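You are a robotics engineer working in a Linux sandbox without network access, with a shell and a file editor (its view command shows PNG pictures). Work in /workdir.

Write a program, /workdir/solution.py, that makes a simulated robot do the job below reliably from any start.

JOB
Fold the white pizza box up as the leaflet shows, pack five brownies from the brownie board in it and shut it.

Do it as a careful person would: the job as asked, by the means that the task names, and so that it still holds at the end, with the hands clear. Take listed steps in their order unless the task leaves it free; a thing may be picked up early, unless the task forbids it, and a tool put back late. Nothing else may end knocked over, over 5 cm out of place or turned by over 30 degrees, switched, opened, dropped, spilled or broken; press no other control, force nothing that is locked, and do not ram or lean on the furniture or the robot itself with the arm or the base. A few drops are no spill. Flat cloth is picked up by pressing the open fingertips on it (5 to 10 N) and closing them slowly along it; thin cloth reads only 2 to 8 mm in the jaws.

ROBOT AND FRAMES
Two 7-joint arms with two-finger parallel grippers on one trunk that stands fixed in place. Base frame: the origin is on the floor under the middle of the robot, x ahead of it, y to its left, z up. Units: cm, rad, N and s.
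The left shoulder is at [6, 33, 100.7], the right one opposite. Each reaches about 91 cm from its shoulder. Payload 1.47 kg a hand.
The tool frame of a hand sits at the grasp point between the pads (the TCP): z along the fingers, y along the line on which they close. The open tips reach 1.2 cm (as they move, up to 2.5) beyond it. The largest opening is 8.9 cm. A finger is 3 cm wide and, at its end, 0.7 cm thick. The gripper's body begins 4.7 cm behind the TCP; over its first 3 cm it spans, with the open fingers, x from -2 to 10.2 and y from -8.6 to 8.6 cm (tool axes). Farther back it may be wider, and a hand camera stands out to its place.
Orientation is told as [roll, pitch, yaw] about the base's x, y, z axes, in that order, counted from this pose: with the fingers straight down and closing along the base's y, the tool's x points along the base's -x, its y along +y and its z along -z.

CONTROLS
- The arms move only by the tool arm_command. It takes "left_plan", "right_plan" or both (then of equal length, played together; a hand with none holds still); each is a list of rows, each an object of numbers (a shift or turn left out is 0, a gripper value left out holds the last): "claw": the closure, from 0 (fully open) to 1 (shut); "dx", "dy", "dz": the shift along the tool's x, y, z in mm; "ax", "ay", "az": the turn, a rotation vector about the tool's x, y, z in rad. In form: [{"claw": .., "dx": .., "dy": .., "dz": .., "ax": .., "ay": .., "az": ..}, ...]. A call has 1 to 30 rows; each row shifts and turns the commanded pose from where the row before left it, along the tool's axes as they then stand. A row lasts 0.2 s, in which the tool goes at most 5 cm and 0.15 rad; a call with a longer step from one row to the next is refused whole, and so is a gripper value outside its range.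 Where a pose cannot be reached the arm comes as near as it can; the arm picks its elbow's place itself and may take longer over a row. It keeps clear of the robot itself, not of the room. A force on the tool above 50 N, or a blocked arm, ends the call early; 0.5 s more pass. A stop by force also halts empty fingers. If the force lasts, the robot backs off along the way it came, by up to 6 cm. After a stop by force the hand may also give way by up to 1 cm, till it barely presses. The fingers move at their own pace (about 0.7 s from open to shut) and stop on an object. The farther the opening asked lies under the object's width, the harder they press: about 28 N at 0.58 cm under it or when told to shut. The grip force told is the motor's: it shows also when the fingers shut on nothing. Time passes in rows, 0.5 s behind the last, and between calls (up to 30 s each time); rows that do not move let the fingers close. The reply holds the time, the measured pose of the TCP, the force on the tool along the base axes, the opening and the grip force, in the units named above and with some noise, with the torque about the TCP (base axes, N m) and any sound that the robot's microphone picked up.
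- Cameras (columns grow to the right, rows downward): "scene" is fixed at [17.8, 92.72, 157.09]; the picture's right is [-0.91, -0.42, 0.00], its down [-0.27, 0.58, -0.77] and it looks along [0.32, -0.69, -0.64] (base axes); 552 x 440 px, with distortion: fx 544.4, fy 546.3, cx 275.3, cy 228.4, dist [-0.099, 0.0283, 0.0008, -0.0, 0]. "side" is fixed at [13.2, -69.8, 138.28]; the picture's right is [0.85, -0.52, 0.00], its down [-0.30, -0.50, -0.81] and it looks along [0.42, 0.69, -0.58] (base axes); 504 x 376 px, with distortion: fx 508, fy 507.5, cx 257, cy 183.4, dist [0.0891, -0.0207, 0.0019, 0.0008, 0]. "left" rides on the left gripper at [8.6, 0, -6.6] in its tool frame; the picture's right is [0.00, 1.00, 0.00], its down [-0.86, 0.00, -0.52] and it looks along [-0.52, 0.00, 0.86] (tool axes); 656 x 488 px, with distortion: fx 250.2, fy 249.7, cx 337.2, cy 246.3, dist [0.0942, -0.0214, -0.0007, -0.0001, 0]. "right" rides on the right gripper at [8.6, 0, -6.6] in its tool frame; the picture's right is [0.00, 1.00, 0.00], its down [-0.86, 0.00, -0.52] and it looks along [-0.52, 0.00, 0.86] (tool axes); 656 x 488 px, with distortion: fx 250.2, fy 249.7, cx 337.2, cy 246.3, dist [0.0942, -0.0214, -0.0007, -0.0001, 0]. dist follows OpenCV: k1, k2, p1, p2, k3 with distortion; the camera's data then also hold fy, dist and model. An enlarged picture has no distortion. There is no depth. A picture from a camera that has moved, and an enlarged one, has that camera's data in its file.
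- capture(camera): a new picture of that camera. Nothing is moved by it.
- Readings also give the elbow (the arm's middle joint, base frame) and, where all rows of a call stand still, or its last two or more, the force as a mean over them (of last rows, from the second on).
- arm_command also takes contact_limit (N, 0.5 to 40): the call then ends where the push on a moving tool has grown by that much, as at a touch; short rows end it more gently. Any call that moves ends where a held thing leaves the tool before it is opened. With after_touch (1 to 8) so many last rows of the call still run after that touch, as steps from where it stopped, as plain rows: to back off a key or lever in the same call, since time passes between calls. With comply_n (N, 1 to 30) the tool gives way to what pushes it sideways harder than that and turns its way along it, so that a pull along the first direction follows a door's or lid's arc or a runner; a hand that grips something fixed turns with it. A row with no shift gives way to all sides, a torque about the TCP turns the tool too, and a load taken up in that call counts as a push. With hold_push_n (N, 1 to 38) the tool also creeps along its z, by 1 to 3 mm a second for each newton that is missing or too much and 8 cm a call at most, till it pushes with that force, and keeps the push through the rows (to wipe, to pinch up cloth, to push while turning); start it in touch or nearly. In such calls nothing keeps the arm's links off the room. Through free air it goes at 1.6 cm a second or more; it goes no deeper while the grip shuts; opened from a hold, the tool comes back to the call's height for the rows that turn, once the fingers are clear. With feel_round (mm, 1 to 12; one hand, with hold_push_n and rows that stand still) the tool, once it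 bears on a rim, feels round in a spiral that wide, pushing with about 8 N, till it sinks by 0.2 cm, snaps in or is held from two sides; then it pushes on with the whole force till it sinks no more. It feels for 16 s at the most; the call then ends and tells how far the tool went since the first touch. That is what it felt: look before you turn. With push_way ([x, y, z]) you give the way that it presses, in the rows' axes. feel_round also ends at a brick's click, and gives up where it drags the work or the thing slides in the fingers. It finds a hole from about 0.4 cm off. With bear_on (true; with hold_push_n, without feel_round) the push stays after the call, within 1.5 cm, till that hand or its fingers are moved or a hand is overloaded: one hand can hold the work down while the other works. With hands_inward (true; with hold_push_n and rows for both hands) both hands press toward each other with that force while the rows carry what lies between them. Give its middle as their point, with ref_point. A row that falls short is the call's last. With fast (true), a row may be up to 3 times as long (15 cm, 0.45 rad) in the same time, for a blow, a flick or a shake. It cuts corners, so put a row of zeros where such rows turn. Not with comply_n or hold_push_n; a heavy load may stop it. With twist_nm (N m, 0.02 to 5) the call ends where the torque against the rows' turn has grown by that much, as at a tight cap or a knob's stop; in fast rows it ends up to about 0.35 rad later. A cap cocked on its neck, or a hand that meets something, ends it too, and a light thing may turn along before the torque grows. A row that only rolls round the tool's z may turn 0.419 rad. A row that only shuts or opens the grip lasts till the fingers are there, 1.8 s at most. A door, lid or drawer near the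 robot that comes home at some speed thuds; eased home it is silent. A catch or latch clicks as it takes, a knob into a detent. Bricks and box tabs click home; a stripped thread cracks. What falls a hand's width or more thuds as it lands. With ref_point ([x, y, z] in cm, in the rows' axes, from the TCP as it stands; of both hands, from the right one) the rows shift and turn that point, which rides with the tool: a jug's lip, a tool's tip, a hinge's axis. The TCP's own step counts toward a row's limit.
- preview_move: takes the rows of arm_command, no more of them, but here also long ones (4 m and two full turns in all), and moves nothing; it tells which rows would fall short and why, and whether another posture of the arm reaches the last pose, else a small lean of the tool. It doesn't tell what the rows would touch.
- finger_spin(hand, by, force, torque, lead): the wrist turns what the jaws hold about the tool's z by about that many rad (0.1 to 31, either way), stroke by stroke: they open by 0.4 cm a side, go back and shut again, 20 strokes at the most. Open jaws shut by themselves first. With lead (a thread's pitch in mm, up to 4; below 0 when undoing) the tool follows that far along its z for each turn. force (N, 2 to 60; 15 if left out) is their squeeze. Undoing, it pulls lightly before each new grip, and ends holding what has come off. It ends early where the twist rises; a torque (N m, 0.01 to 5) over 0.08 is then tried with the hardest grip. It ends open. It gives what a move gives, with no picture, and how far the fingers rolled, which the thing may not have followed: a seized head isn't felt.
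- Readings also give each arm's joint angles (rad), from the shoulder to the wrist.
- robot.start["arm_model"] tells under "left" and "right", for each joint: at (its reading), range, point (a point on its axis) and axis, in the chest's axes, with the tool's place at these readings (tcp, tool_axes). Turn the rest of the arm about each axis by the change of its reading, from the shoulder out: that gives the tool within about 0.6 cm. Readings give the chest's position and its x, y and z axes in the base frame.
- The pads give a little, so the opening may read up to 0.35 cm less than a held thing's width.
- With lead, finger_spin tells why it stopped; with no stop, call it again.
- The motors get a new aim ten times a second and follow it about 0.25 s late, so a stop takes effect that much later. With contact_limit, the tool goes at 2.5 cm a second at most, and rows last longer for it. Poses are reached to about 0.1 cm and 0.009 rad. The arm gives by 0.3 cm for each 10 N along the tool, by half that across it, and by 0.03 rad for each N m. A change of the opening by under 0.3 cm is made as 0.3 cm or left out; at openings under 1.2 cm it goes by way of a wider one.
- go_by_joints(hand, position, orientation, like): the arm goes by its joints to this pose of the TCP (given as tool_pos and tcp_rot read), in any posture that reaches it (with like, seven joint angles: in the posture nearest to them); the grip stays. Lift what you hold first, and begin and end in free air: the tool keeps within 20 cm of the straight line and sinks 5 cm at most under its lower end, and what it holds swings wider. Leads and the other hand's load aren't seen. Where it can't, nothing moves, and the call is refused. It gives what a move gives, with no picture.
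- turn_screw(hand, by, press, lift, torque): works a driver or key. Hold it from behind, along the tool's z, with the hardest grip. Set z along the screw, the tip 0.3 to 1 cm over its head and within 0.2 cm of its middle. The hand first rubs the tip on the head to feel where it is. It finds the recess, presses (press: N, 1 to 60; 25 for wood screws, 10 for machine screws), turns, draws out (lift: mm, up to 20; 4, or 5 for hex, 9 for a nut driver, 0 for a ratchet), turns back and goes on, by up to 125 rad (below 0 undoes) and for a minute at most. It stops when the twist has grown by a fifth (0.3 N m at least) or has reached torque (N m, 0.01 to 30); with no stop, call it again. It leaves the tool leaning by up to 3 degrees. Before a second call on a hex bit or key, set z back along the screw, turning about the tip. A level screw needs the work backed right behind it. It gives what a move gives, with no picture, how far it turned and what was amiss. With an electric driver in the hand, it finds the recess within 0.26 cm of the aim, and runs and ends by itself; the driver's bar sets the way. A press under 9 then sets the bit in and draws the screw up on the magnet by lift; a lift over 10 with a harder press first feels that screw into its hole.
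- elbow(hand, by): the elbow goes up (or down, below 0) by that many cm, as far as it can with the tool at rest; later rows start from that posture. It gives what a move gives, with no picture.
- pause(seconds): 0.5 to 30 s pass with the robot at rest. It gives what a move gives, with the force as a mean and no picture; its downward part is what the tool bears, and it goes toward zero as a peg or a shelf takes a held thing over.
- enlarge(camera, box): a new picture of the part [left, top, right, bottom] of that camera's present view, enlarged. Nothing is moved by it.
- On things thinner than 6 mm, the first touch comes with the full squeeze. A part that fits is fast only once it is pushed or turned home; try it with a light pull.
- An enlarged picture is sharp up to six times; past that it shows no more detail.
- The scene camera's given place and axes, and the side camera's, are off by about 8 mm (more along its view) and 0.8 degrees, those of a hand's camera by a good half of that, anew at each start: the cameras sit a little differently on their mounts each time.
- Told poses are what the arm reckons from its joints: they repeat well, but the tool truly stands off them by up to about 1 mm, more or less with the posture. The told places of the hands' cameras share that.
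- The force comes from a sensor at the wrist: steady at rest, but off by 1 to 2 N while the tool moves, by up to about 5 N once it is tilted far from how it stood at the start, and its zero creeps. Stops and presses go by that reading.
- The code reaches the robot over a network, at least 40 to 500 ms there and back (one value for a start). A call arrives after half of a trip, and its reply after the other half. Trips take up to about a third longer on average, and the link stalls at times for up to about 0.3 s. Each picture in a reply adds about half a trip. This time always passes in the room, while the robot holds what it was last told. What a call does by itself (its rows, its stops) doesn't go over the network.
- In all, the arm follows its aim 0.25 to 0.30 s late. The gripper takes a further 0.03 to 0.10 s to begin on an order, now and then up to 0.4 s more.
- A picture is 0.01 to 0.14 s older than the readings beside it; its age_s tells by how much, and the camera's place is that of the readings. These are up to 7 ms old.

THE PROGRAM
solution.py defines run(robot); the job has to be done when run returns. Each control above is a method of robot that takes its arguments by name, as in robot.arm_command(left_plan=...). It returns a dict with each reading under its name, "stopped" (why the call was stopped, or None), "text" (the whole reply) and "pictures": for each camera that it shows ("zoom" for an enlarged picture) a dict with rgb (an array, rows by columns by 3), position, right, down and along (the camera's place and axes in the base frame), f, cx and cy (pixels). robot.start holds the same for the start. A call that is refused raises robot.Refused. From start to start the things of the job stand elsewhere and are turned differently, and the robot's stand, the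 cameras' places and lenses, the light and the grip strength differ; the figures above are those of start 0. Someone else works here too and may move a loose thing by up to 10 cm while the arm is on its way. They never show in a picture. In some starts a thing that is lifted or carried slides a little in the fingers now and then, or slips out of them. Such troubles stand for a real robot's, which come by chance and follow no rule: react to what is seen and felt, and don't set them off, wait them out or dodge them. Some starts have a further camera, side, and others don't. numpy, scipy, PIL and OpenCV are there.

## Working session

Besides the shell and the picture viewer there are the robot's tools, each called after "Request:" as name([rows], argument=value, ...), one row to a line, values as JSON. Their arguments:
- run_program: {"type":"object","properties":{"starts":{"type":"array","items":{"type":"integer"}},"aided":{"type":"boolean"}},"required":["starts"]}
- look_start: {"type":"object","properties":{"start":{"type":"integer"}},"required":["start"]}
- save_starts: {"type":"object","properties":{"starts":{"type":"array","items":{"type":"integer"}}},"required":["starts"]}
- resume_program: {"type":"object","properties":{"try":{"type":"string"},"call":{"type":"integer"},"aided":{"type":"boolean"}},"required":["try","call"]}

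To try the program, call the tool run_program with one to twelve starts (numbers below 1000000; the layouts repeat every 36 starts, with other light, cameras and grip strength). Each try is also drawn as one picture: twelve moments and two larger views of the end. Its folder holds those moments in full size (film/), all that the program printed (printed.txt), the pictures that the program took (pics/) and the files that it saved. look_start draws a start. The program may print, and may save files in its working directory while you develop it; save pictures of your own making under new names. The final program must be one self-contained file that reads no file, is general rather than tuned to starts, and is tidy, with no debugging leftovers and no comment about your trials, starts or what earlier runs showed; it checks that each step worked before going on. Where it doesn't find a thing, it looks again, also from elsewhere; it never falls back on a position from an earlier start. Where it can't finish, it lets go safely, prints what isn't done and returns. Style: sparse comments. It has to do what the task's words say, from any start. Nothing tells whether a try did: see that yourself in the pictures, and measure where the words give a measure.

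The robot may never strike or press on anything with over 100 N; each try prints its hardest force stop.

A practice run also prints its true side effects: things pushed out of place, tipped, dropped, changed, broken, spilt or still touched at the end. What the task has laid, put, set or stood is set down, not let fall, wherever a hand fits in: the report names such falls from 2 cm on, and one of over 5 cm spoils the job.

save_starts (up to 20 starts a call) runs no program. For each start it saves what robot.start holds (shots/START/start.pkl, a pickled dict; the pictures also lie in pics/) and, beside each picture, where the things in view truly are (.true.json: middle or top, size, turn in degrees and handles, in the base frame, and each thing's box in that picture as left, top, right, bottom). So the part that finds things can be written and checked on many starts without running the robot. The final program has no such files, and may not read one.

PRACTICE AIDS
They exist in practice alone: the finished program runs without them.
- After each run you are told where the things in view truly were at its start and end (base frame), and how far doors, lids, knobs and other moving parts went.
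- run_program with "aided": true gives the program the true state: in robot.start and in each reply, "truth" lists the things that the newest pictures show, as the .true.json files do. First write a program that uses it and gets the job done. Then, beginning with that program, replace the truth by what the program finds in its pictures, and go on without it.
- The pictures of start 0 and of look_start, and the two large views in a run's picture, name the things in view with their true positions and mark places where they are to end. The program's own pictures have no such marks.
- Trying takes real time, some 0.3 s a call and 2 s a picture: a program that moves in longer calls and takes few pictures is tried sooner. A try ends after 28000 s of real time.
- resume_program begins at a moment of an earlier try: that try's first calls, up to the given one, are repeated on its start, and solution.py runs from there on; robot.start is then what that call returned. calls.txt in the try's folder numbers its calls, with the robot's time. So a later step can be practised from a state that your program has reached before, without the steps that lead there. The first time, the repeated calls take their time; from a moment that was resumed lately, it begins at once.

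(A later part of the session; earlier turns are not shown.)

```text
truly, parts that move: white pizza box left side turns from 90 (shut) to 0 (open) degrees: 0 at the start, 0 to 143 on the way, 89.6 at the end; white pizza box left back ear turns from 90 (shut) to 0 (open) degrees: 0 at the start, -18.9 to 156.9 on the way, 89.6 at the end; white pizza box back wall turns from 90 (shut) to 0 (open) degrees: -0 at the start, -0.5 to 87.7 on the way, 87.7 at the end; white pizza box left front ear turns from 90 (shut) to 0 (open) degrees: -0 at the start, -18.9 to 150 on the way, 89.6 at the end; white pizza box front wall turns from 90 (shut) to 0 (open) degrees: -0 at the start, -0.1 to 90.6 on the way, 89.5 at the end; white pizza box wall top turns from 90 (shut) to 0 (open) degrees: -0 at the start, -0 to 97 on the way, 84.2 at the end; white pizza box right side turns from 90 (shut) to 0 (open) degrees: 0 at the start, 0 to 138.8 on the way, 89.6 at the end; white pizza box left lid wing turns from 90 (shut) to 0 (open) degrees: 0 at the start, 0 to 161.8 on the way, 94.4 at the end
The box is folded, holds five brownies and is shut.

start 46: the program ran to its end; ended at 645 s after 387 calls; force stops 0; side effects: none; picture: runs/073_start46/film.png
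truly, at the start (base frame, cm): white pizza box middle [54.7, 2.1, 74.1], turned -13.0 degrees; brownie middle [56.2, -26.7, 75.9], turned -106.0 degrees; white pizza box inside top [54.7, 2.3, 74.3], turned -13.0 degrees; brownie middle [63.7, -32.1, 75.9], turned -103.0 degrees; brownie middle [47.9, -24.8, 75.9], turned -105.0 degrees; brownie middle [54.5, -33.9, 75.9], turned -100.0 degrees; brownie middle [46.3, -32.0, 75.9], turned -97.0 degrees; brownie board middle [55.4, -30.3, 74.5], turned -103.0 degrees; white pizza box left side middle [43.3, 4.7, 74.1], turned to 0.0 degrees (shut 90.0, open 0.0); white pizza box left front ear middle [40.6, -7.2, 74.1], turned to -0.0 degrees (shut 90.0, open 0.0); white pizza box inner wall middle [50.7, -15.4, 74.1], turned to 0.0 degrees (shut 90.0, open 0.0); white pizza box front wall middle [52.0, -9.8, 74.1], turned to -0.0 degrees (shut 90.0, open 0.0); white pizza box wall top middle [51.3, -12.6, 74.1], turned to -0.0 degrees (shut 90.0, open 0.0); white pizza box left back ear middle [46.0, 16.6, 74.1], turned to 0.0 degrees (shut 90.0, open 0.0); white pizza box back wall middle [57.4, 14.0, 74.1], turned to -0.0 degrees (shut 90.0, open 0.0); white pizza box right side middle [66.1, -0.5, 74.1], turned to 0.0 degrees (shut 90.0, open 0.0)
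truly, at the end (base frame, cm): white pizza box middle [51.5, 0.7, 74.1], turned 0.0 degrees; brownie middle [56.4, 4.5, 75.2], turned -90.0 degrees; white pizza box inside top [51.5, 0.9, 74.3], turned 0.0 degrees; brownie middle [54.4, -2.3, 75.2], turned -90.0 degrees; brownie middle [51.4, 4.5, 75.2], turned -90.0 degrees; brownie middle [48.3, -2.3, 75.2], turned -90.0 degrees; brownie middle [46.4, 4.6, 75.2], turned -90.0 degrees; white pizza box wall top middle [51.4, -8.6, 79.3], turned to 82.4 degrees (shut 90.0, open 0.0); white pizza box front wall middle [51.4, -9.0, 76.7], turned to 89.5 degrees (shut 90.0, open 0.0); white pizza box inner wall middle [51.4, -8.2, 76.8], turned to 96.7 degrees (shut 90.0, open 0.0); white pizza box right front ear middle [57.7, -8.6, 76.7], turned to 89.6 degrees (shut 90.0, open 0.0); white pizza box lid flap middle [51.4, -7.9, 76.5], turned to 87.7 degrees (shut 90.0, open 0.0); white pizza box back wall middle [51.5, 10.4, 76.7], turned to 89.6 degrees (shut 90.0, open 0.0); white pizza box right back ear middle [57.8, 10.0, 76.7], turned to 89.6 degrees (shut 90.0, open 0.0); white pizza box left front ear middle [45.2, -8.6, 76.7], turned to 89.6 degrees (shut 90.0, open 0.0); white pizza box left back ear middle [45.2, 10.1, 76.7], turned to 89.6 degrees (shut 90.0, open 0.0)
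truly, parts that move: white pizza box left side turns from 90 (shut) to 0 (open) degrees: 0 at the start, 0 to 140.9 on the way, 89.4 at the end; white pizza box left front ear turns from 90 (shut) to 0 (open) degrees: -0 at the start, -13.1 to 149.1 on the way, 89.6 at the end; white pizza box inner wall turns from 90 (shut) to 0 (open) degrees: 0 at the start, -0.1 to 108.4 on the way, 96.7 at the end; white pizza box front wall turns from 90 (shut) to 0 (open) degrees: -0 at the start, -0.1 to 90.6 on the way, 89.5 at the end; white pizza box wall top turns from 90 (shut) to 0 (open) degrees: -0 at the start, -0 to 97.2 on the way, 82.4 at the end; white pizza box left back ear turns from 90 (shut) to 0 (open) degrees: 0 at the start, -13.1 to 154 on the way, 89.6 at the end; white pizza box back wall turns from 90 (shut) to 0 (open) degrees: -0 at the start, -0.5 to 90 on the way, 89.6 at the end; white pizza box right side turns from 90 (shut) to 0 (open) degrees: 0 at the start, 0 to 136.2 on the way, 89.6 at the end
The box is folded, holds five brownies and is shut.

start 47: the program ran to its end; ended at 591 s after 342 calls; force stops 0; side effects: none; picture: runs/073_start47/film.png
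truly, at the start (base frame, cm): white pizza box middle [60.4, 2.1, 74.2], turned -2.0 degrees; brownie middle [74.6, -31.9, 75.9], turned 74.0 degrees; white pizza box inside top [60.4, 2.3, 74.3], turned -2.0 degrees; brownie middle [65.3, -32.6, 75.9], turned 71.0 degrees; brownie middle [72.1, -38.9, 75.9], turned 67.0 degrees; brownie middle [80.2, -41.6, 75.9], turned 69.0 degrees; brownie middle [82.6, -34.6, 75.9], turned 76.0 degrees; white pizza box inner wall middle [59.8, -15.8, 74.1], turned to 0.0 degrees (shut 90.0, open 0.0); white pizza box left side middle [48.7, 2.5, 74.2], turned to -0.0 degrees (shut 90.0, open 0.0); white pizza box left front ear middle [48.3, -9.8, 74.2], turned to 0.0 degrees (shut 90.0, open 0.0); white pizza box wall top middle [59.9, -13.0, 74.2], turned to 0.0 degrees (shut 90.0, open 0.0); white pizza box left back ear middle [49.1, 14.6, 74.2], turned to -0.0 degrees (shut 90.0, open 0.0); white pizza box front wall middle [60.0, -10.1, 74.2], turned to 0.0 degrees (shut 90.0, open 0.0); brownie board middle [73.4, -35.4, 74.5], turned 71.0 degrees; white pizza box back wall middle [60.8, 14.3, 74.2], turned to -0.1 degrees (shut 90.0, open 0.0); white pizza box left lid wing middle [50.4, 26.7, 74.1], turned to 0.0 degrees (shut 90.0, open 0.0)
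truly, at the end (base frame, cm): white pizza box middle [53.5, 1.3, 74.1], turned -2.0 degrees; brownie middle [58.7, 5.1, 75.2], turned 88.0 degrees; white pizza box inside top [53.5, 1.5, 74.3], turned -2.0 degrees; brownie middle [56.6, -1.7, 75.2], turned 88.0 degrees; white pizza box wall top middle [53.2, -8.0, 79.3], turned to 82.4 degrees (shut 90.0, open 0.0); white pizza box front wall middle [53.2, -8.4, 76.7], turned to 89.5 degrees (shut 90.0, open 0.0); white pizza box inner wall middle [53.2, -7.7, 76.8], turned to 96.7 degrees (shut 90.0, open 0.0); white pizza box right front ear middle [59.4, -8.2, 76.7], turned to 89.6 degrees (shut 90.0, open 0.0); white pizza box lid flap middle [53.2, -7.2, 76.5], turned to 85.3 degrees (shut 90.0, open 0.0); white pizza box back wall middle [53.8, 11.1, 76.7], turned to 87.6 degrees (shut 90.0, open 0.0); white pizza box right back ear middle [60.0, 10.5, 76.7], turned to 89.5 degrees (shut 90.0, open 0.0); white pizza box left front ear middle [46.9, -7.8, 76.7], turned to 89.6 degrees (shut 90.0, open 0.0); white pizza box left back ear middle [47.4, 10.8, 76.7], turned to 89.6 degrees (shut 90.0, open 0.0); white pizza box lid middle [53.5, 2.0, 78.9], turned to 94.4 degrees (shut 90.0, open 0.0); white pizza box right side middle [62.6, 1.0, 76.7], turned to 89.8 degrees (shut 90.0, open 0.0); white pizza box right lid wing middle [62.1, 1.5, 76.9], turned to 92.4 degrees (shut 90.0, open 0.0)
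truly, parts that move: white pizza box inner wall turns from 90 (shut) to 0 (open) degrees: 0 at the start, -0.2 to 108.7 on the way, 96.7 at the end; white pizza box left side turns from 90 (shut) to 0 (open) degrees: -0 at the start, -0 to 140.9 on the way, 89.6 at the end; white pizza box left front ear turns from 90 (shut) to 0 (open) degrees: 0 at the start, -13.2 to 148.1 on the way, 89.6 at the end; white pizza box wall top turns from 90 (shut) to 0 (open) degrees: 0 at the start, 0 to 97.3 on the way, 82.4 at the end; white pizza box left back ear turns from 90 (shut) to 0 (open) degrees: -0 at the start, -13.1 to 153.6 on the way, 89.6 at the end; white pizza box front wall turns from 90 (shut) to 0 (open) degrees: 0 at the start, 0 to 90.6 on the way, 89.5 at the end; white pizza box back wall turns from 90 (shut) to 0 (open) degrees: -0.1 at the start, -0.3 to 87.6 on the way, 87.6 at the end; white pizza box left lid wing turns from 90 (shut) to 0 (open) degrees: 0 at the start, 0 to 156.9 on the way, 91.2 at the end
The box is folded, holds five brownies and is shut.

start 51: the program ran to its end; ended at 230 s after 129 calls; force stops 1, the hardest at 50 N; side effects: none; picture: runs/073_start51/film.png
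truly, at the start (base frame, cm): white pizza box middle [58.3, 2.5, 74.1], turned -8.0 degrees; brownie middle [79.0, -31.3, 75.9], turned -88.0 degrees; white pizza box inside top [58.4, 2.7, 74.3], turned -8.0 degrees; brownie middle [70.3, -27.9, 75.9], turned -92.0 degrees; brownie middle [61.8, -28.2, 75.9], turned -90.0 degrees; brownie middle [62.1, -35.6, 75.9], turned -83.0 degrees; brownie middle [70.6, -35.3, 75.9], turned -85.0 degrees; white pizza box left side middle [46.7, 4.1, 74.1], turned to 0.0 degrees (shut 90.0, open 0.0); white pizza box left back ear middle [48.4, 16.2, 74.1], turned to 0.0 degrees (shut 90.0, open 0.0); white pizza box back wall middle [60.0, 14.7, 74.1], turned to -0.0 degrees (shut 90.0, open 0.0); white pizza box left front ear middle [45.1, -8.0, 74.1], turned to -0.0 degrees (shut 90.0, open 0.0); white pizza box left lid wing middle [51.0, 28.0, 74.1], turned to 0.0 degrees (shut 90.0, open 0.0); white pizza box front wall middle [56.7, -9.6, 74.1], turned to -0.0 degrees (shut 90.0, open 0.0); white pizza box lid middle [61.6, 26.3, 74.1], turned to 0.0 degrees (shut 90.0, open 0.0); white pizza box wall top middle [56.3, -12.4, 74.1], turned to -0.0 degrees (shut 90.0, open 0.0); white pizza box right side middle [69.9, 1.0, 74.1], turned to 0.0 degrees (shut 90.0, open 0.0)
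truly, at the end (base frame, cm): white pizza box middle [54.5, 10.1, 74.2], turned -2.0 degrees; brownie middle [79.0, -31.3, 75.9], turned -88.0 degrees; white pizza box inside top [54.5, 10.3, 74.3], turned -2.0 degrees; brownie middle [70.3, -27.9, 75.9], turned -92.0 degrees; brownie middle [61.8, -28.2, 75.9], turned -90.0 degrees; brownie middle [62.1, -35.6, 75.9], turned -83.0 degrees; brownie middle [70.6, -35.3, 75.9], turned -85.0 degrees; white pizza box wall top middle [54.2, 0.8, 79.3], turned to 75.6 degrees (shut 90.0, open 0.0); white pizza box front wall middle [54.2, 0.4, 76.7], turned to 89.6 degrees (shut 90.0, open 0.0); white pizza box inner wall middle [54.2, 1.1, 76.9], turned to 103.4 degrees (shut 90.0, open 0.0); white pizza box right front ear middle [60.4, 0.6, 76.7], turned to 89.6 degrees (shut 90.0, open 0.0); white pizza box right back ear middle [64.0, 22.0, 76.7], turned to -0.7 degrees (shut 90.0, open 0.0); white pizza box left front ear middle [47.9, 1.0, 76.8], turned to 89.6 degrees (shut 90.0, open 0.0); white pizza box back wall middle [54.8, 22.3, 74.1], turned to -0.0 degrees (shut 90.0, open 0.0); white pizza box lid middle [55.1, 34.0, 74.1], turned to 0.0 degrees (shut 90.0, open 0.0); white pizza box left back ear middle [45.6, 22.5, 76.7], turned to -0.5 degrees (shut 90.0, open 0.0)
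truly, parts that move: white pizza box left side turns from 90 (shut) to 0 (open) degrees: 0 at the start, 0 to 141.7 on the way, 88.5 at the end; white pizza box left back ear turns from 90 (shut) to 0 (open) degrees: 0 at the start, -14.7 to 0 on the way, -0.5 at the end; white pizza box back wall turns from 90 (shut) to 0 (open) degrees: -0 at the start, -0.6 to -0 on the way, -0 at the end; white pizza box left front ear turns from 90 (shut) to 0 (open) degrees: -0 at the start, -14.8 to 147 on the way, 89.6 at the end; white pizza box left lid wing turns from 90 (shut) to 0 (open) degrees: 0 at the start, 0 to 0.1 on the way, 0.1 at the end; white pizza box front wall turns from 90 (shut) to 0 (open) degrees: -0 at the start, -0 to 90.7 on the way, 89.6 at the end; white pizza box lid turns from 90 (shut) to 0 (open) degrees: 0 at the start, 0 to 0.2 on the way, 0 at the end; white pizza box wall top turns from 90 (shut) to 0 (open) degrees: -0 at the start, -0 to 97.4 on the way, 75.6 at the end
lock the front wall: stopped in row 29 (left hand): the force on the tool passed its limit at 50 N (the readings are from after the stop)
Stopped: could not lock the front wall. Not done: front wall up and locked, make room for the lid, back ears in, flap up, near wing up, far wing up, back wall up, pack five brownies, shut the lid

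start 52: the program ran to its end; ended at 613 s after 365 calls; force stops 0; side effects: none; picture: runs/073_start52/film.png
truly, at the start (base frame, cm): white pizza box middle [56.7, 7.8, 74.1], turned 11.0 degrees; brownie middle [43.5, -28.6, 75.9], turned -83.0 degrees; white pizza box inside top [56.7, 8.0, 74.3], turned 11.0 degrees; brownie middle [60.9, -29.7, 75.9], turned -81.0 degrees; brownie middle [44.7, -35.9, 75.9], turned -76.0 degrees; brownie middle [51.9, -27.3, 75.9], turned -85.0 degrees; brownie middle [53.1, -34.6, 75.9], turned -79.0 degrees; white pizza box left side middle [45.2, 5.6, 74.1], turned to 0.0 degrees (shut 90.0, open 0.0); white pizza box left back ear middle [42.9, 17.6, 74.1], turned to 0.0 degrees (shut 90.0, open 0.0); white pizza box back wall middle [54.4, 19.8, 74.1], turned to -0.0 degrees (shut 90.0, open 0.0); white pizza box left front ear middle [47.5, -6.4, 74.1], turned to -0.0 degrees (shut 90.0, open 0.0); white pizza box front wall middle [59.0, -4.2, 74.1], turned to -0.0 degrees (shut 90.0, open 0.0); white pizza box wall top middle [59.5, -7.0, 74.1], turned to -0.0 degrees (shut 90.0, open 0.0); white pizza box left lid wing middle [41.7, 29.7, 74.1], turned to 0.0 degrees (shut 90.0, open 0.0); white pizza box right side middle [68.2, 10.0, 74.1], turned to 0.0 degrees (shut 90.0, open 0.0); white pizza box inner wall middle [60.0, -9.8, 74.1], turned to 0.0 degrees (shut 90.0, open 0.0)
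truly, at the end (base frame, cm): white pizza box middle [51.2, 0.7, 74.1], turned 0.0 degrees; brownie middle [56.0, 4.5, 75.2], turned -90.0 degrees; white pizza box inside top [51.2, 0.9, 74.3], turned 0.0 degrees; brownie middle [53.8, -2.3, 75.2], turned -90.0 degrees; brownie middle [51.0, 4.6, 75.2], turned -90.0 degrees; brownie middle [47.9, -2.3, 75.2], turned -90.0 degrees; brownie middle [46.0, 4.5, 75.2], turned -90.0 degrees; white pizza box wall top middle [51.1, -8.6, 79.3], turned to 81.8 degrees (shut 90.0, open 0.0); white pizza box front wall middle [51.1, -9.0, 76.7], turned to 89.5 degrees (shut 90.0, open 0.0); white pizza box inner wall middle [51.1, -8.3, 76.8], turned to 97.3 degrees (shut 90.0, open 0.0); white pizza box right front ear middle [57.3, -8.7, 76.7], turned to 89.6 degrees (shut 90.0, open 0.0); white pizza box lid flap middle [51.1, -7.9, 76.5], turned to 88.0 degrees (shut 90.0, open 0.0); white pizza box back wall middle [51.2, 10.4, 76.7], turned to 89.9 degrees (shut 90.0, open 0.0); white pizza box right back ear middle [57.5, 10.0, 76.7], turned to 90.1 degrees (shut 90.0, open 0.0); white pizza box left front ear middle [44.8, -8.6, 76.7], turned to 89.6 degrees (shut 90.0, open 0.0); white pizza box left back ear middle [44.9, 10.1, 76.7], turned to 89.6 degrees (shut 90.0, open 0.0)
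truly, parts that move: white pizza box left side turns from 90 (shut) to 0 (open) degrees: 0 at the start, 0 to 141.2 on the way, 89.4 at the end; white pizza box left back ear turns from 90 (shut) to 0 (open) degrees: 0 at the start, -13.8 to 154.2 on the way, 89.6 at the end; white pizza box back wall turns from 90 (shut) to 0 (open) degrees: -0 at the start, -0.4 to 90.2 on the way, 89.9 at the end; white pizza box left front ear turns from 90 (shut) to 0 (open) degrees: -0 at the start, -13.8 to 148.6 on the way, 89.6 at the end; white pizza box front wall turns from 90 (shut) to 0 (open) degrees: -0 at the start, -0 to 90.6 on the way, 89.5 at the end; white pizza box wall top turns from 90 (shut) to 0 (open) degrees: -0 at the start, -0 to 97 on the way, 81.8 at the end; white pizza box left lid wing turns from 90 (shut) to 0 (open) degrees: 0 at the start, 0 to 158.1 on the way, 91.7 at the end; white pizza box right side turns from 90 (shut) to 0 (open) degrees: 0 at the start, 0 to 137.3 on the way, 89.5 at the end
The box is folded, holds five brownies and is shut.

start 53: the program ran to its end; ended at 659 s after 376 calls; force stops 0; side effects: none; picture: runs/073_start53/film.png
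truly, at the start (base frame, cm): white pizza box middle [62.3, 9.7, 74.2], turned 24.0 degrees; brownie middle [57.8, -24.1, 75.9], turned -85.0 degrees; white pizza box inside top [62.2, 9.8, 74.3], turned 24.0 degrees; brownie middle [57.8, -16.7, 75.9], turned -93.0 degrees; brownie middle [66.3, -24.2, 75.9], turned -88.0 degrees; brownie middle [74.8, -20.6, 75.9], turned -91.0 degrees; brownie middle [66.3, -16.8, 75.9], turned -94.0 degrees; white pizza box left back ear middle [46.6, 16.1, 74.2], turned to -0.0 degrees (shut 90.0, open 0.0); white pizza box left side middle [51.6, 4.9, 74.2], turned to -0.0 degrees (shut 90.0, open 0.0); white pizza box left lid wing middle [42.6, 27.5, 74.1], turned to 0.0 degrees (shut 90.0, open 0.0); brownie board middle [66.3, -20.5, 74.5], turned -91.0 degrees; white pizza box back wall middle [57.3, 20.9, 74.2], turned to -0.1 degrees (shut 90.0, open 0.0); white pizza box left front ear middle [56.6, -6.3, 74.2], turned to 0.0 degrees (shut 90.0, open 0.0); white pizza box lid middle [52.6, 31.6, 74.1], turned to 0.1 degrees (shut 90.0, open 0.0); white pizza box inner wall middle [69.6, -6.7, 74.2], turned to 0.0 degrees (shut 90.0, open 0.0); white pizza box right back ear middle [68.0, 25.6, 74.2], turned to -0.0 degrees (shut 90.0, open 0.0)
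truly, at the end (base frame, cm): white pizza box middle [49.9, 1.0, 74.1], turned -1.0 degrees; brownie middle [54.9, 4.6, 75.2], turned -91.0 degrees; white pizza box inside top [49.9, 1.1, 74.3], turned -1.0 degrees; brownie middle [53.0, -2.0, 75.2], turned -91.0 degrees; brownie middle [50.0, 4.8, 75.2], turned -91.0 degrees; brownie middle [46.9, -1.9, 75.2], turned -91.0 degrees; brownie middle [45.0, 4.9, 75.2], turned -91.0 degrees; white pizza box wall top middle [49.8, -8.4, 79.3], turned to 82.3 degrees (shut 90.0, open 0.0); white pizza box front wall middle [49.8, -8.7, 76.7], turned to 89.5 degrees (shut 90.0, open 0.0); white pizza box right front ear middle [56.0, -8.5, 76.7], turned to 89.6 degrees (shut 90.0, open 0.0); white pizza box inner wall middle [49.8, -8.0, 76.8], turned to 96.9 degrees (shut 90.0, open 0.0); white pizza box lid flap middle [49.8, -7.7, 76.5], turned to 88.1 degrees (shut 90.0, open 0.0); white pizza box back wall middle [50.1, 10.6, 76.7], turned to 90.0 degrees (shut 90.0, open 0.0); white pizza box right back ear middle [56.4, 10.2, 76.7], turned to 89.6 degrees (shut 90.0, open 0.0); white pizza box left front ear middle [43.5, -8.3, 76.7], turned to 89.6 degrees (shut 90.0, open 0.0); white pizza box left back ear middle [43.8, 10.4, 76.7], turned to 89.6 degrees (shut 90.0, open 0.0)
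truly, parts that move: white pizza box left back ear turns from 90 (shut) to 0 (open) degrees: -0 at the start, -15.5 to 162.6 on the way, 89.6 at the end; white pizza box left side turns from 90 (shut) to 0 (open) degrees: -0 at the start, -0 to 141.9 on the way, 89.4 at the end; white pizza box left lid wing turns from 90 (shut) to 0 (open) degrees: 0 at the start, 0 to 159.2 on the way, 92.6 at the end; white pizza box back wall turns from 90 (shut) to 0 (open) degrees: -0.1 at the start, -0.7 to 90 on the way, 90 at the end; white pizza box left front ear turns from 90 (shut) to 0 (open) degrees: 0 at the start, -15.6 to 150.9 on the way, 89.6 at the end; white pizza box lid turns from 90 (shut) to 0 (open) degrees: 0.1 at the start, -1.2 to 92.1 on the way, 92.1 at the end; white pizza box inner wall turns from 90 (shut) to 0 (open) degrees: 0 at the start, -0.1 to 106.8 on the way, 96.9 at the end; white pizza box right back ear turns from 90 (shut) to 0 (open) degrees: -0 at the start, -6 to 148.9 on the way, 89.6 at the end
The box is folded, holds five brownies and is shut.

start 54: the program ran to its end; ended at 625 s after 351 calls; force stops 0; side effects: none; picture: runs/073_start54/film.png
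truly, at the start (base frame, cm): white pizza box middle [63.3, 3.9, 74.2], turned -16.0 degrees; brownie middle [69.3, -26.1, 75.9], turned -109.0 degrees; white pizza box inside top [63.3, 4.0, 74.3], turned -16.0 degrees; brownie middle [61.1, -23.9, 75.9], turned -107.0 degrees; brownie middle [67.4, -33.3, 75.9], turned -103.0 degrees; brownie middle [59.2, -31.0, 75.9], turned -100.0 degrees; brownie middle [76.6, -31.9, 75.9], turned -105.0 degrees; white pizza box left side middle [52.0, 7.2, 74.2], turned to -0.0 degrees (shut 90.0, open 0.0); white pizza box left front ear middle [48.6, -4.6, 74.2], turned to 0.0 degrees (shut 90.0, open 0.0); white pizza box front wall middle [59.8, -7.9, 74.2], turned to 0.0 degrees (shut 90.0, open 0.0); white pizza box wall top middle [59.0, -10.6, 74.2], turned to 0.0 degrees (shut 90.0, open 0.0); white pizza box left back ear middle [55.5, 18.9, 74.2], turned to -0.0 degrees (shut 90.0, open 0.0); white pizza box inner wall middle [58.2, -13.3, 74.1], turned to 0.0 degrees (shut 90.0, open 0.0); white pizza box back wall middle [66.7, 15.6, 74.2], turned to -0.1 degrees (shut 90.0, open 0.0); white pizza box right front ear middle [71.1, -11.2, 74.2], turned to 0.0 degrees (shut 90.0, open 0.0); white pizza box right side middle [74.5, 0.6, 74.2], turned to -0.0 degrees (shut 90.0, open 0.0)
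truly, at the end (base frame, cm): white pizza box middle [52.8, 0.9, 74.1], turned -4.0 degrees; brownie middle [57.9, 4.3, 75.2], turned -93.0 degrees; white pizza box inside top [52.8, 1.0, 74.3], turned -4.0 degrees; brownie middle [55.4, -2.4, 75.2], turned -94.0 degrees; brownie middle [53.0, 4.6, 75.2], turned -93.0 degrees; brownie middle [49.6, -2.0, 75.2], turned -94.0 degrees; brownie middle [47.9, 4.9, 75.2], turned -93.0 degrees; white pizza box wall top middle [52.2, -8.5, 79.3], turned to 82.0 degrees (shut 90.0, open 0.0); white pizza box front wall middle [52.2, -8.8, 76.7], turned to 89.5 degrees (shut 90.0, open 0.0); white pizza box inner wall middle [52.2, -8.1, 76.8], turned to 97.1 degrees (shut 90.0, open 0.0); white pizza box right front ear middle [58.4, -8.9, 76.7], turned to 89.6 degrees (shut 90.0, open 0.0); white pizza box lid flap middle [52.3, -7.7, 76.5], turned to 87.9 degrees (shut 90.0, open 0.0); white pizza box back wall middle [53.4, 10.5, 76.7], turned to 89.8 degrees (shut 90.0, open 0.0); white pizza box right back ear middle [59.7, 9.8, 76.7], turned to 89.6 degrees (shut 90.0, open 0.0); white pizza box left front ear middle [46.0, -8.1, 76.7], turned to 89.6 degrees (shut 90.0, open 0.0); white pizza box left back ear middle [47.1, 10.6, 76.7], turned to 89.6 degrees (shut 90.0, open 0.0)
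truly, parts that move: white pizza box left side turns from 90 (shut) to 0 (open) degrees: -0 at the start, -0 to 142.5 on the way, 89.4 at the end; white pizza box left front ear turns from 90 (shut) to 0 (open) degrees: 0 at the start, -17.5 to 145.8 on the way, 89.6 at the end; white pizza box front wall turns from 90 (shut) to 0 (open) degrees: 0 at the start, -0.1 to 90.6 on the way, 89.5 at the end; white pizza box wall top turns from 90 (shut) to 0 (open) degrees: 0 at the start, 0 to 97.1 on the way, 82 at the end; white pizza box left back ear turns from 90 (shut) to 0 (open) degrees: -0 at the start, -17.4 to 153.4 on the way, 89.6 at the end; white pizza box inner wall turns from 90 (shut) to 0 (open) degrees: 0 at the start, -0.2 to 108.4 on the way, 97.1 at the end; white pizza box back wall turns from 90 (shut) to 0 (open) degrees: -0.1 at the start, -0.4 to 89.8 on the way, 89.8 at the end; white pizza box right front ear turns from 90 (shut) to 0 (open) degrees: 0 at the start, -9.8 to 149 on the way, 89.6 at the end
The box is folded, holds five brownies and is shut.
```

```bash
cd /workdir; ./T 073 51 7 190 | tail -16; echo; ./T 073 44 14 150 | sed -n '1,200p' | grep -B11 -m2 PRINT | tail -26
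```

```text
[115] 205 r(-1.12 -9.01 1.01) F(-5 -0 5) w2.11 g17.3 |l F(5 -0 0) iw=80 wt=85 
[116] 207 r(-1.06 -9.26 1.01) F(-5 2 5) w1.92 g17.8 |l F(5 -2 -0) iw=88 wt=80 
[117] 208 r(-1.00 -9.58 1.00) F(-5 4 5) w1.80 g14.7 |l F(5 -4 0) iw=93 wt=76 
[118] 211 r(-0.97 -9.88 0.96) F(-4 2 5) w0.99 g19.2 |l F(4 -3 0) iw=108 wt=73 
[119] 212 r(-1.09 -9.37 0.94) F(-3 -4 4) w0.96 g18.3  
[120] 213 l(9.60 5.81 2.97) F(-0 -0 0) w3.47  
[121] 214 l(9.56 5.86 10.03) F(0 0 -0) w3.47   El[26,40,122,-0.5,0.6,0.7]
[122] 220 l(-6.48 -8.74 7.32) F(-1 0 -0) w0.00 wt=75 stopped in row 29 (left hand): the force on the tool passed its limit at 50 N (the reading El[16,29,129,0.2,0.2,0.5]
PRINT lock the front wall: stopped in row 29 (left hand): the force on the tool passed its limit at 50 N (the readings are from after the stop)
[123] 222 l(-6.45 -8.66 7.36) F(0 -0 -0) w0.00 r(-1.00 -9.48 1.12) F(-0 -0 0) w2.45 iw=103 
[124] 223 l(-6.48 -8.46 14.13) F(0 -0 -0) w0.00 r(-0.93 -9.47 14.32) F(0 -0 0) w2.45   El[10,30,130,0.2,-0.0,0.4]
[125] 226 l(3.03 17.24 17.10) F(-0 -0 -0) w0.00 r(3.11 -14.99 17.21) F(-0 -0 0) w0.00   El[16,33,129,-0.1,0.2,0.2]
  LOOK True 163/188 0.9s at [54.56 10.09 74.01] -1.2 true ([54.5, 10.1, 74.2], -2.0) ffe=89 fs=87 fw=83!90 iw=8!103 nfe=79!90 ns=87 wt=-1!76
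PRINT Stopped: could not lock the front wall. Not done: front wall up and locked, make room for the lid, back ears in, flap up, near wing up, far wing up, back wall up, pack five brownies, s
[128] 229 l(2.38 17.58 17.24) F(0 -0 -0) w0.00 r(2.36 -14.82 17.45) F(-0 -0 0) w0.00  
[129] 230 l(2.48 17.72 17.87) F(0 0 -0) w0.00 r(2.41 -14.75 18.15) F(-0 -1 0) w0.00  

  BROWNIES 4 of 5 0.2s 0.1 0.1 -0.0 1.7 | 0.6 -0.9 0.7 -0.9 | 0.1 -0.1 -0.0 0.6 | 0.1 -0.1 -0.0 1.1
[277] 546 r(1.99 -28.90 20.07) F(0 0 0) w0.00  
  BROWNIES 5 of 5 0.7s 0.1 0.1 -0.0 1.7 | 0.6 -0.9 0.7 -0.9 | 0.1 -0.1 -0.0 0.6 | 0.0 0.0 -0.0 -1.0 | 0.1 -0.1 -0.0 1.1
[279] 549 r(18.38 -24.10 12.04) F(-0 -0 -0) w6.01   Er[26,-28,122,0.3,0.6,-0.2]
[280] 551 r(18.36 -24.08 7.05) F(-0 0 -0) w6.01  
  COVERED 0.944
  BROWNIES 2 of 5 0.1s 0.1 -0.1 -0.0 0.8 | 0.1 -0.1 -0.0 1.7
[282] 553 r(18.32 -24.00 3.69) F(-0 -0 0) w6.01  
  COVERED 0.824
  BROWNIES 2 of 5 0.1s 0.1 -0.1 -0.0 1.2 | 0.0 -0.1 -0.0 1.7
[284] 555 r(18.25 -23.99 2.40) F(0 0 -0) w6.01  stopped in row 5 (right hand): the force on the tool changed by as much as was asked; the 
PRINT pack a brownie: something is in the way of the fingers
--
  BROWNIES 4 of 5 0.2s 0.0 0.0 -0.0 -0.5 | 0.1 -0.1 -0.0 0.7 | 0.7 -1.0 0.7 -0.7 | -0.0 -0.1 -0.0 0.0
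[291] 568 r(2.00 -28.99 20.08) F(-0 -0 0) w0.00  
  BROWNIES 5 of 5 0.6s 0.0 0.0 -0.0 -0.5 | 0.1 -0.1 -0.0 1.2 | 0.1 -0.1 -0.0 0.7 | 0.7 -1.0 0.7 -0.7 | -0.0 -0.1 -0.0 0.0
[293] 572 r(18.29 -24.11 12.11) F(-0 0 0) w6.01   Er[26,-28,122,0.3,0.6,-0.2]
[294] 573 r(18.23 -24.08 7.04) F(0 0 0) w6.01  
  COVERED 0.944
  BROWNIES 2 of 5 0.1s 0.1 -0.0 -0.0 0.8 | 0.0 -0.0 -0.0 -2.3
[296] 575 r(18.36 -24.00 3.71) F(0 0 -0) w6.01  
  COVERED 0.8
  BROWNIES 2 of 5 0.1s 0.1 0.0 -0.0 -1.3 | 0.0 -0.1 -0.0 1.0
[298] 578 r(18.31 -24.08 2.33) F(-1 -0 1) w6.04  stopped in row 7 (right hand): the force on the tool changed by as much as was asked; the 
PRINT pack a brownie: something is in the way of the fingers
```

```bash
cd /workdir && for s in 37 39 42 43 44 45 46 47 52 53 54; do ./T 073 $s 7 150 | grep -E "l\(-6\.[0-9]+ -9\.[0-9]+ [67]\." | head -1; done; ./T 073 54 7 150 | tail -12; grep -E "^ *(121|122)\b" runs/073_start51/calls.txt | cut -c1-300; grep -E "^== 7" runs/073_start51/log.txt; ls runs/073_start51/film
```

```text
[125] 253 l(-6.56 -9.32 7.33) F(-0 -1 -1) w0.00   El[12,27,129,0.8,0.1,-0.1]
[135] 274 l(-6.59 -9.44 7.16) F(-2 1 -1) w0.00   El[12,27,129,0.8,0.1,-0.0]
[136] 282 l(-6.61 -9.46 7.16) F(-1 1 -0) w0.00   El[12,27,129,0.8,0.1,-0.1]
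[120] 227 l(-6.65 -9.38 7.16) F(0 -0 -0) w0.00   El[12,27,129,0.8,0.1,-0.1]
[136] 279 l(-6.65 -9.45 7.19) F(-3 0 0) w0.00   El[12,27,129,0.8,0.1,-0.1]
[127] 264 l(-6.70 -9.51 7.29) F(-2 1 1) w0.00   El[12,27,129,0.9,0.1,-0.1]
[126] 227 l(-6.43 -9.32 7.31) F(-1 5 2) w0.00 |r F(1 -4 4)   El[13,26,129,0.9,0.2,-0.2]
[120] 222 l(-6.64 -9.35 7.21) F(0 -1 0) w0.00 wt=73  El[16,29,128,0.2,0.2,0.5]
[125] 232 l(-6.54 -9.30 7.14) F(0 -0 -1) w0.00 iw=106 wt=74  El[15,26,128,0.6,0.2,0.2]
[143] 271 l(-6.60 -9.27 7.25) F(-2 1 0) w0.00   El[12,28,129,0.8,0.1,-0.1]
[118] 231 l(-6.52 -9.47 7.19) F(-1 0 -1) w0.00 iw=106 wt=74  El[16,29,128,0.2,0.2,0.5]
[115] 222 r(-1.04 -9.30 0.76) F(-4 -2 4) w0.97 g19.5 |l F(4 1 -0)  
[116] 223 l(9.37 5.58 3.03) F(0 0 0) w3.49  
[117] 225 l(9.32 5.51 10.01) F(0 0 -0) w3.49   El[26,40,121,-0.5,0.7,0.7]
[118] 231 l(-6.52 -9.47 7.19) F(-1 0 -1) w0.00 iw=106 wt=74  El[16,29,128,0.2,0.2,0.5]
[119] 233 l(-6.55 -9.41 5.82) F(-2 1 14) w0.00  
[120] 234 l(-6.54 -9.39 5.78) F(-2 1 22) w0.00 iw=104 wt=76 
[121] 235 l(-6.53 -9.36 5.73) F(-2 2 28) w0.00 iw=100 wt=80  heard: click, click
[122] 236 l(-6.51 -2.95 11.00) F(1 -0 1) w0.00   El[10,31,130,0.1,-0.0,0.4]
[123] 238 r(-0.82 -9.28 0.60) F(-0 0 1) w3.44  
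[124] 239 r(-0.68 -9.37 9.91) F(-0 -0 0) w3.44  
[125] 242 l(2.93 17.10 16.99) F(1 -1 1) w0.00 r(3.17 -15.01 16.94) F(-0 0 0) w0.00   El[17,33,128,-0.1,0.2,0.2]
  LOOK True 261/323 0.9s at [54.51 10.46 73.82] -2.7 true ([54.6, 10.4, 74.2], -3.0) ffe=90 fs=90 fw=89 iw=100 nbe=0!-4 nfe=90 ns=88 wt=85!80
121 213.9 s arm_command
122 220.5 s arm_command
== 7 front wall up and locked call 98 robot 176s real 321s
00_0s.png
01_21s.png
02_41s.png
03_52s.png
04_71s.png
05_88s.png
06_106s.png
07_129s.png
08_154s.png
09_171s.png
10_201s.png
11_230s.png
```

```bash
cd /workdir && ls && wc -l src/*.py && cat M
```

```text
B
L
M
S
T
__pycache__
cam.py
e.py
e_close.py
e_keep.py
fitk.py
lib.py
load.py
mock.py
ops.py
p.py
pics
runs
shots
show.py
solution.py
src
start0
sub.py
t1.py
t_cake.py
t_find.py
t_res.py
t_tab.py
top.py
tr.py
v
  203 src/arms.py
   64 src/cake.py
  116 src/dbg.py
  256 src/eyes.py
  166 src/geo.py
  698 src/job.py
   56 src/table.py
 1559 total
#!/usr/bin/env python3
# ./M [final] [cheat=0/1/2] [last=N] [from=RUN:STEP]   builds solution.py
import sys,pickle,glob,os,time,zlib,base64
os.chdir('/workdir'); o=dict(a.split('=') for a in sys.argv[1:] if '=' in a)
src=''.join(open(f'src/{x}.py').read() for x in ('geo','eyes','table','cake','arms','job'))
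if 'final' not in sys.argv:
    res=None
    if 'from' in o:
        r,i=o['from'].split(':'); d=glob.glob(f'runs/{r}*')[0]; f=open(d+'/state.pkl','rb')
        while True:
            st=pickle.load(f)
            if st['index']==int(i): break
        res=base64.b64encode(zlib.compress(pickle.dumps(st))); print('resume',os.path.basename(d),'call',st['n'])
    src+=f"\nRESUME={res!r}\nCHEAT={o.get('cheat',0)}\nLAST={o.get('last',99)}\n"+open('src/dbg.py').read()
    if os.path.exists('src/patch.py'): src+=open('src/patch.py').read()
compile(src,'s','exec'); open('solution.py','w').write(src); print(time.ctime())
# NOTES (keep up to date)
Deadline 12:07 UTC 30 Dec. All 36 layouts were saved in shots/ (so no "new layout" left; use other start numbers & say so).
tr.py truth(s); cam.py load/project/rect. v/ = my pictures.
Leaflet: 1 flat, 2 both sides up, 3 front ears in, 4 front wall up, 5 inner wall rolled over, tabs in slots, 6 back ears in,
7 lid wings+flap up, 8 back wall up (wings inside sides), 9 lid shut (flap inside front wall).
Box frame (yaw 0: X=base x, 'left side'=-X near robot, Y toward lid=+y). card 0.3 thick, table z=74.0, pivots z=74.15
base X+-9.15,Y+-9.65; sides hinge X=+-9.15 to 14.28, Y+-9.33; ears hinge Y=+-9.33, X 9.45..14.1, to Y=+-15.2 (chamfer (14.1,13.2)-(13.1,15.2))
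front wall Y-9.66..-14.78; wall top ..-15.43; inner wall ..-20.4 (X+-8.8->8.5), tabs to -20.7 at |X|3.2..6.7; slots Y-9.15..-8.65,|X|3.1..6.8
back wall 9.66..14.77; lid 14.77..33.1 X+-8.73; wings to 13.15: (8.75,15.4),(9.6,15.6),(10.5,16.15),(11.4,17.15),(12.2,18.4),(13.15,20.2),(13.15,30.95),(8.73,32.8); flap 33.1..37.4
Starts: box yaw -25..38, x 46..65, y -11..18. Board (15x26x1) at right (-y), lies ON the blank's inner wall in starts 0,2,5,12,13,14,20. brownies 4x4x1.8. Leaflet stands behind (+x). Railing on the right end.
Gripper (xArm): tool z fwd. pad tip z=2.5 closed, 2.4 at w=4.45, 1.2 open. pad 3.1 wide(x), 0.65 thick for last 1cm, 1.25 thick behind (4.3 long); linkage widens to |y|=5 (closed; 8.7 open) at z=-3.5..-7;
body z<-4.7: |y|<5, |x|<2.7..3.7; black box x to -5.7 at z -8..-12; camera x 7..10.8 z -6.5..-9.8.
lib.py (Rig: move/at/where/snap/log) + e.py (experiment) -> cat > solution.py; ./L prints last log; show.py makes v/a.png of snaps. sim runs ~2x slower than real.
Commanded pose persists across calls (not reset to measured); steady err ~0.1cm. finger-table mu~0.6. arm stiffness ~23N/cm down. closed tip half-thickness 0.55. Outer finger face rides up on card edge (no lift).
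Joint 7 limit: yaw (rz(yaw)@R0) must be in ~[30,330] right, ~[-40,300] left (unwrapped, positive!); yaw180: camera to +x; yaw 90: camera to -y; yaw 270: camera to +y.
```

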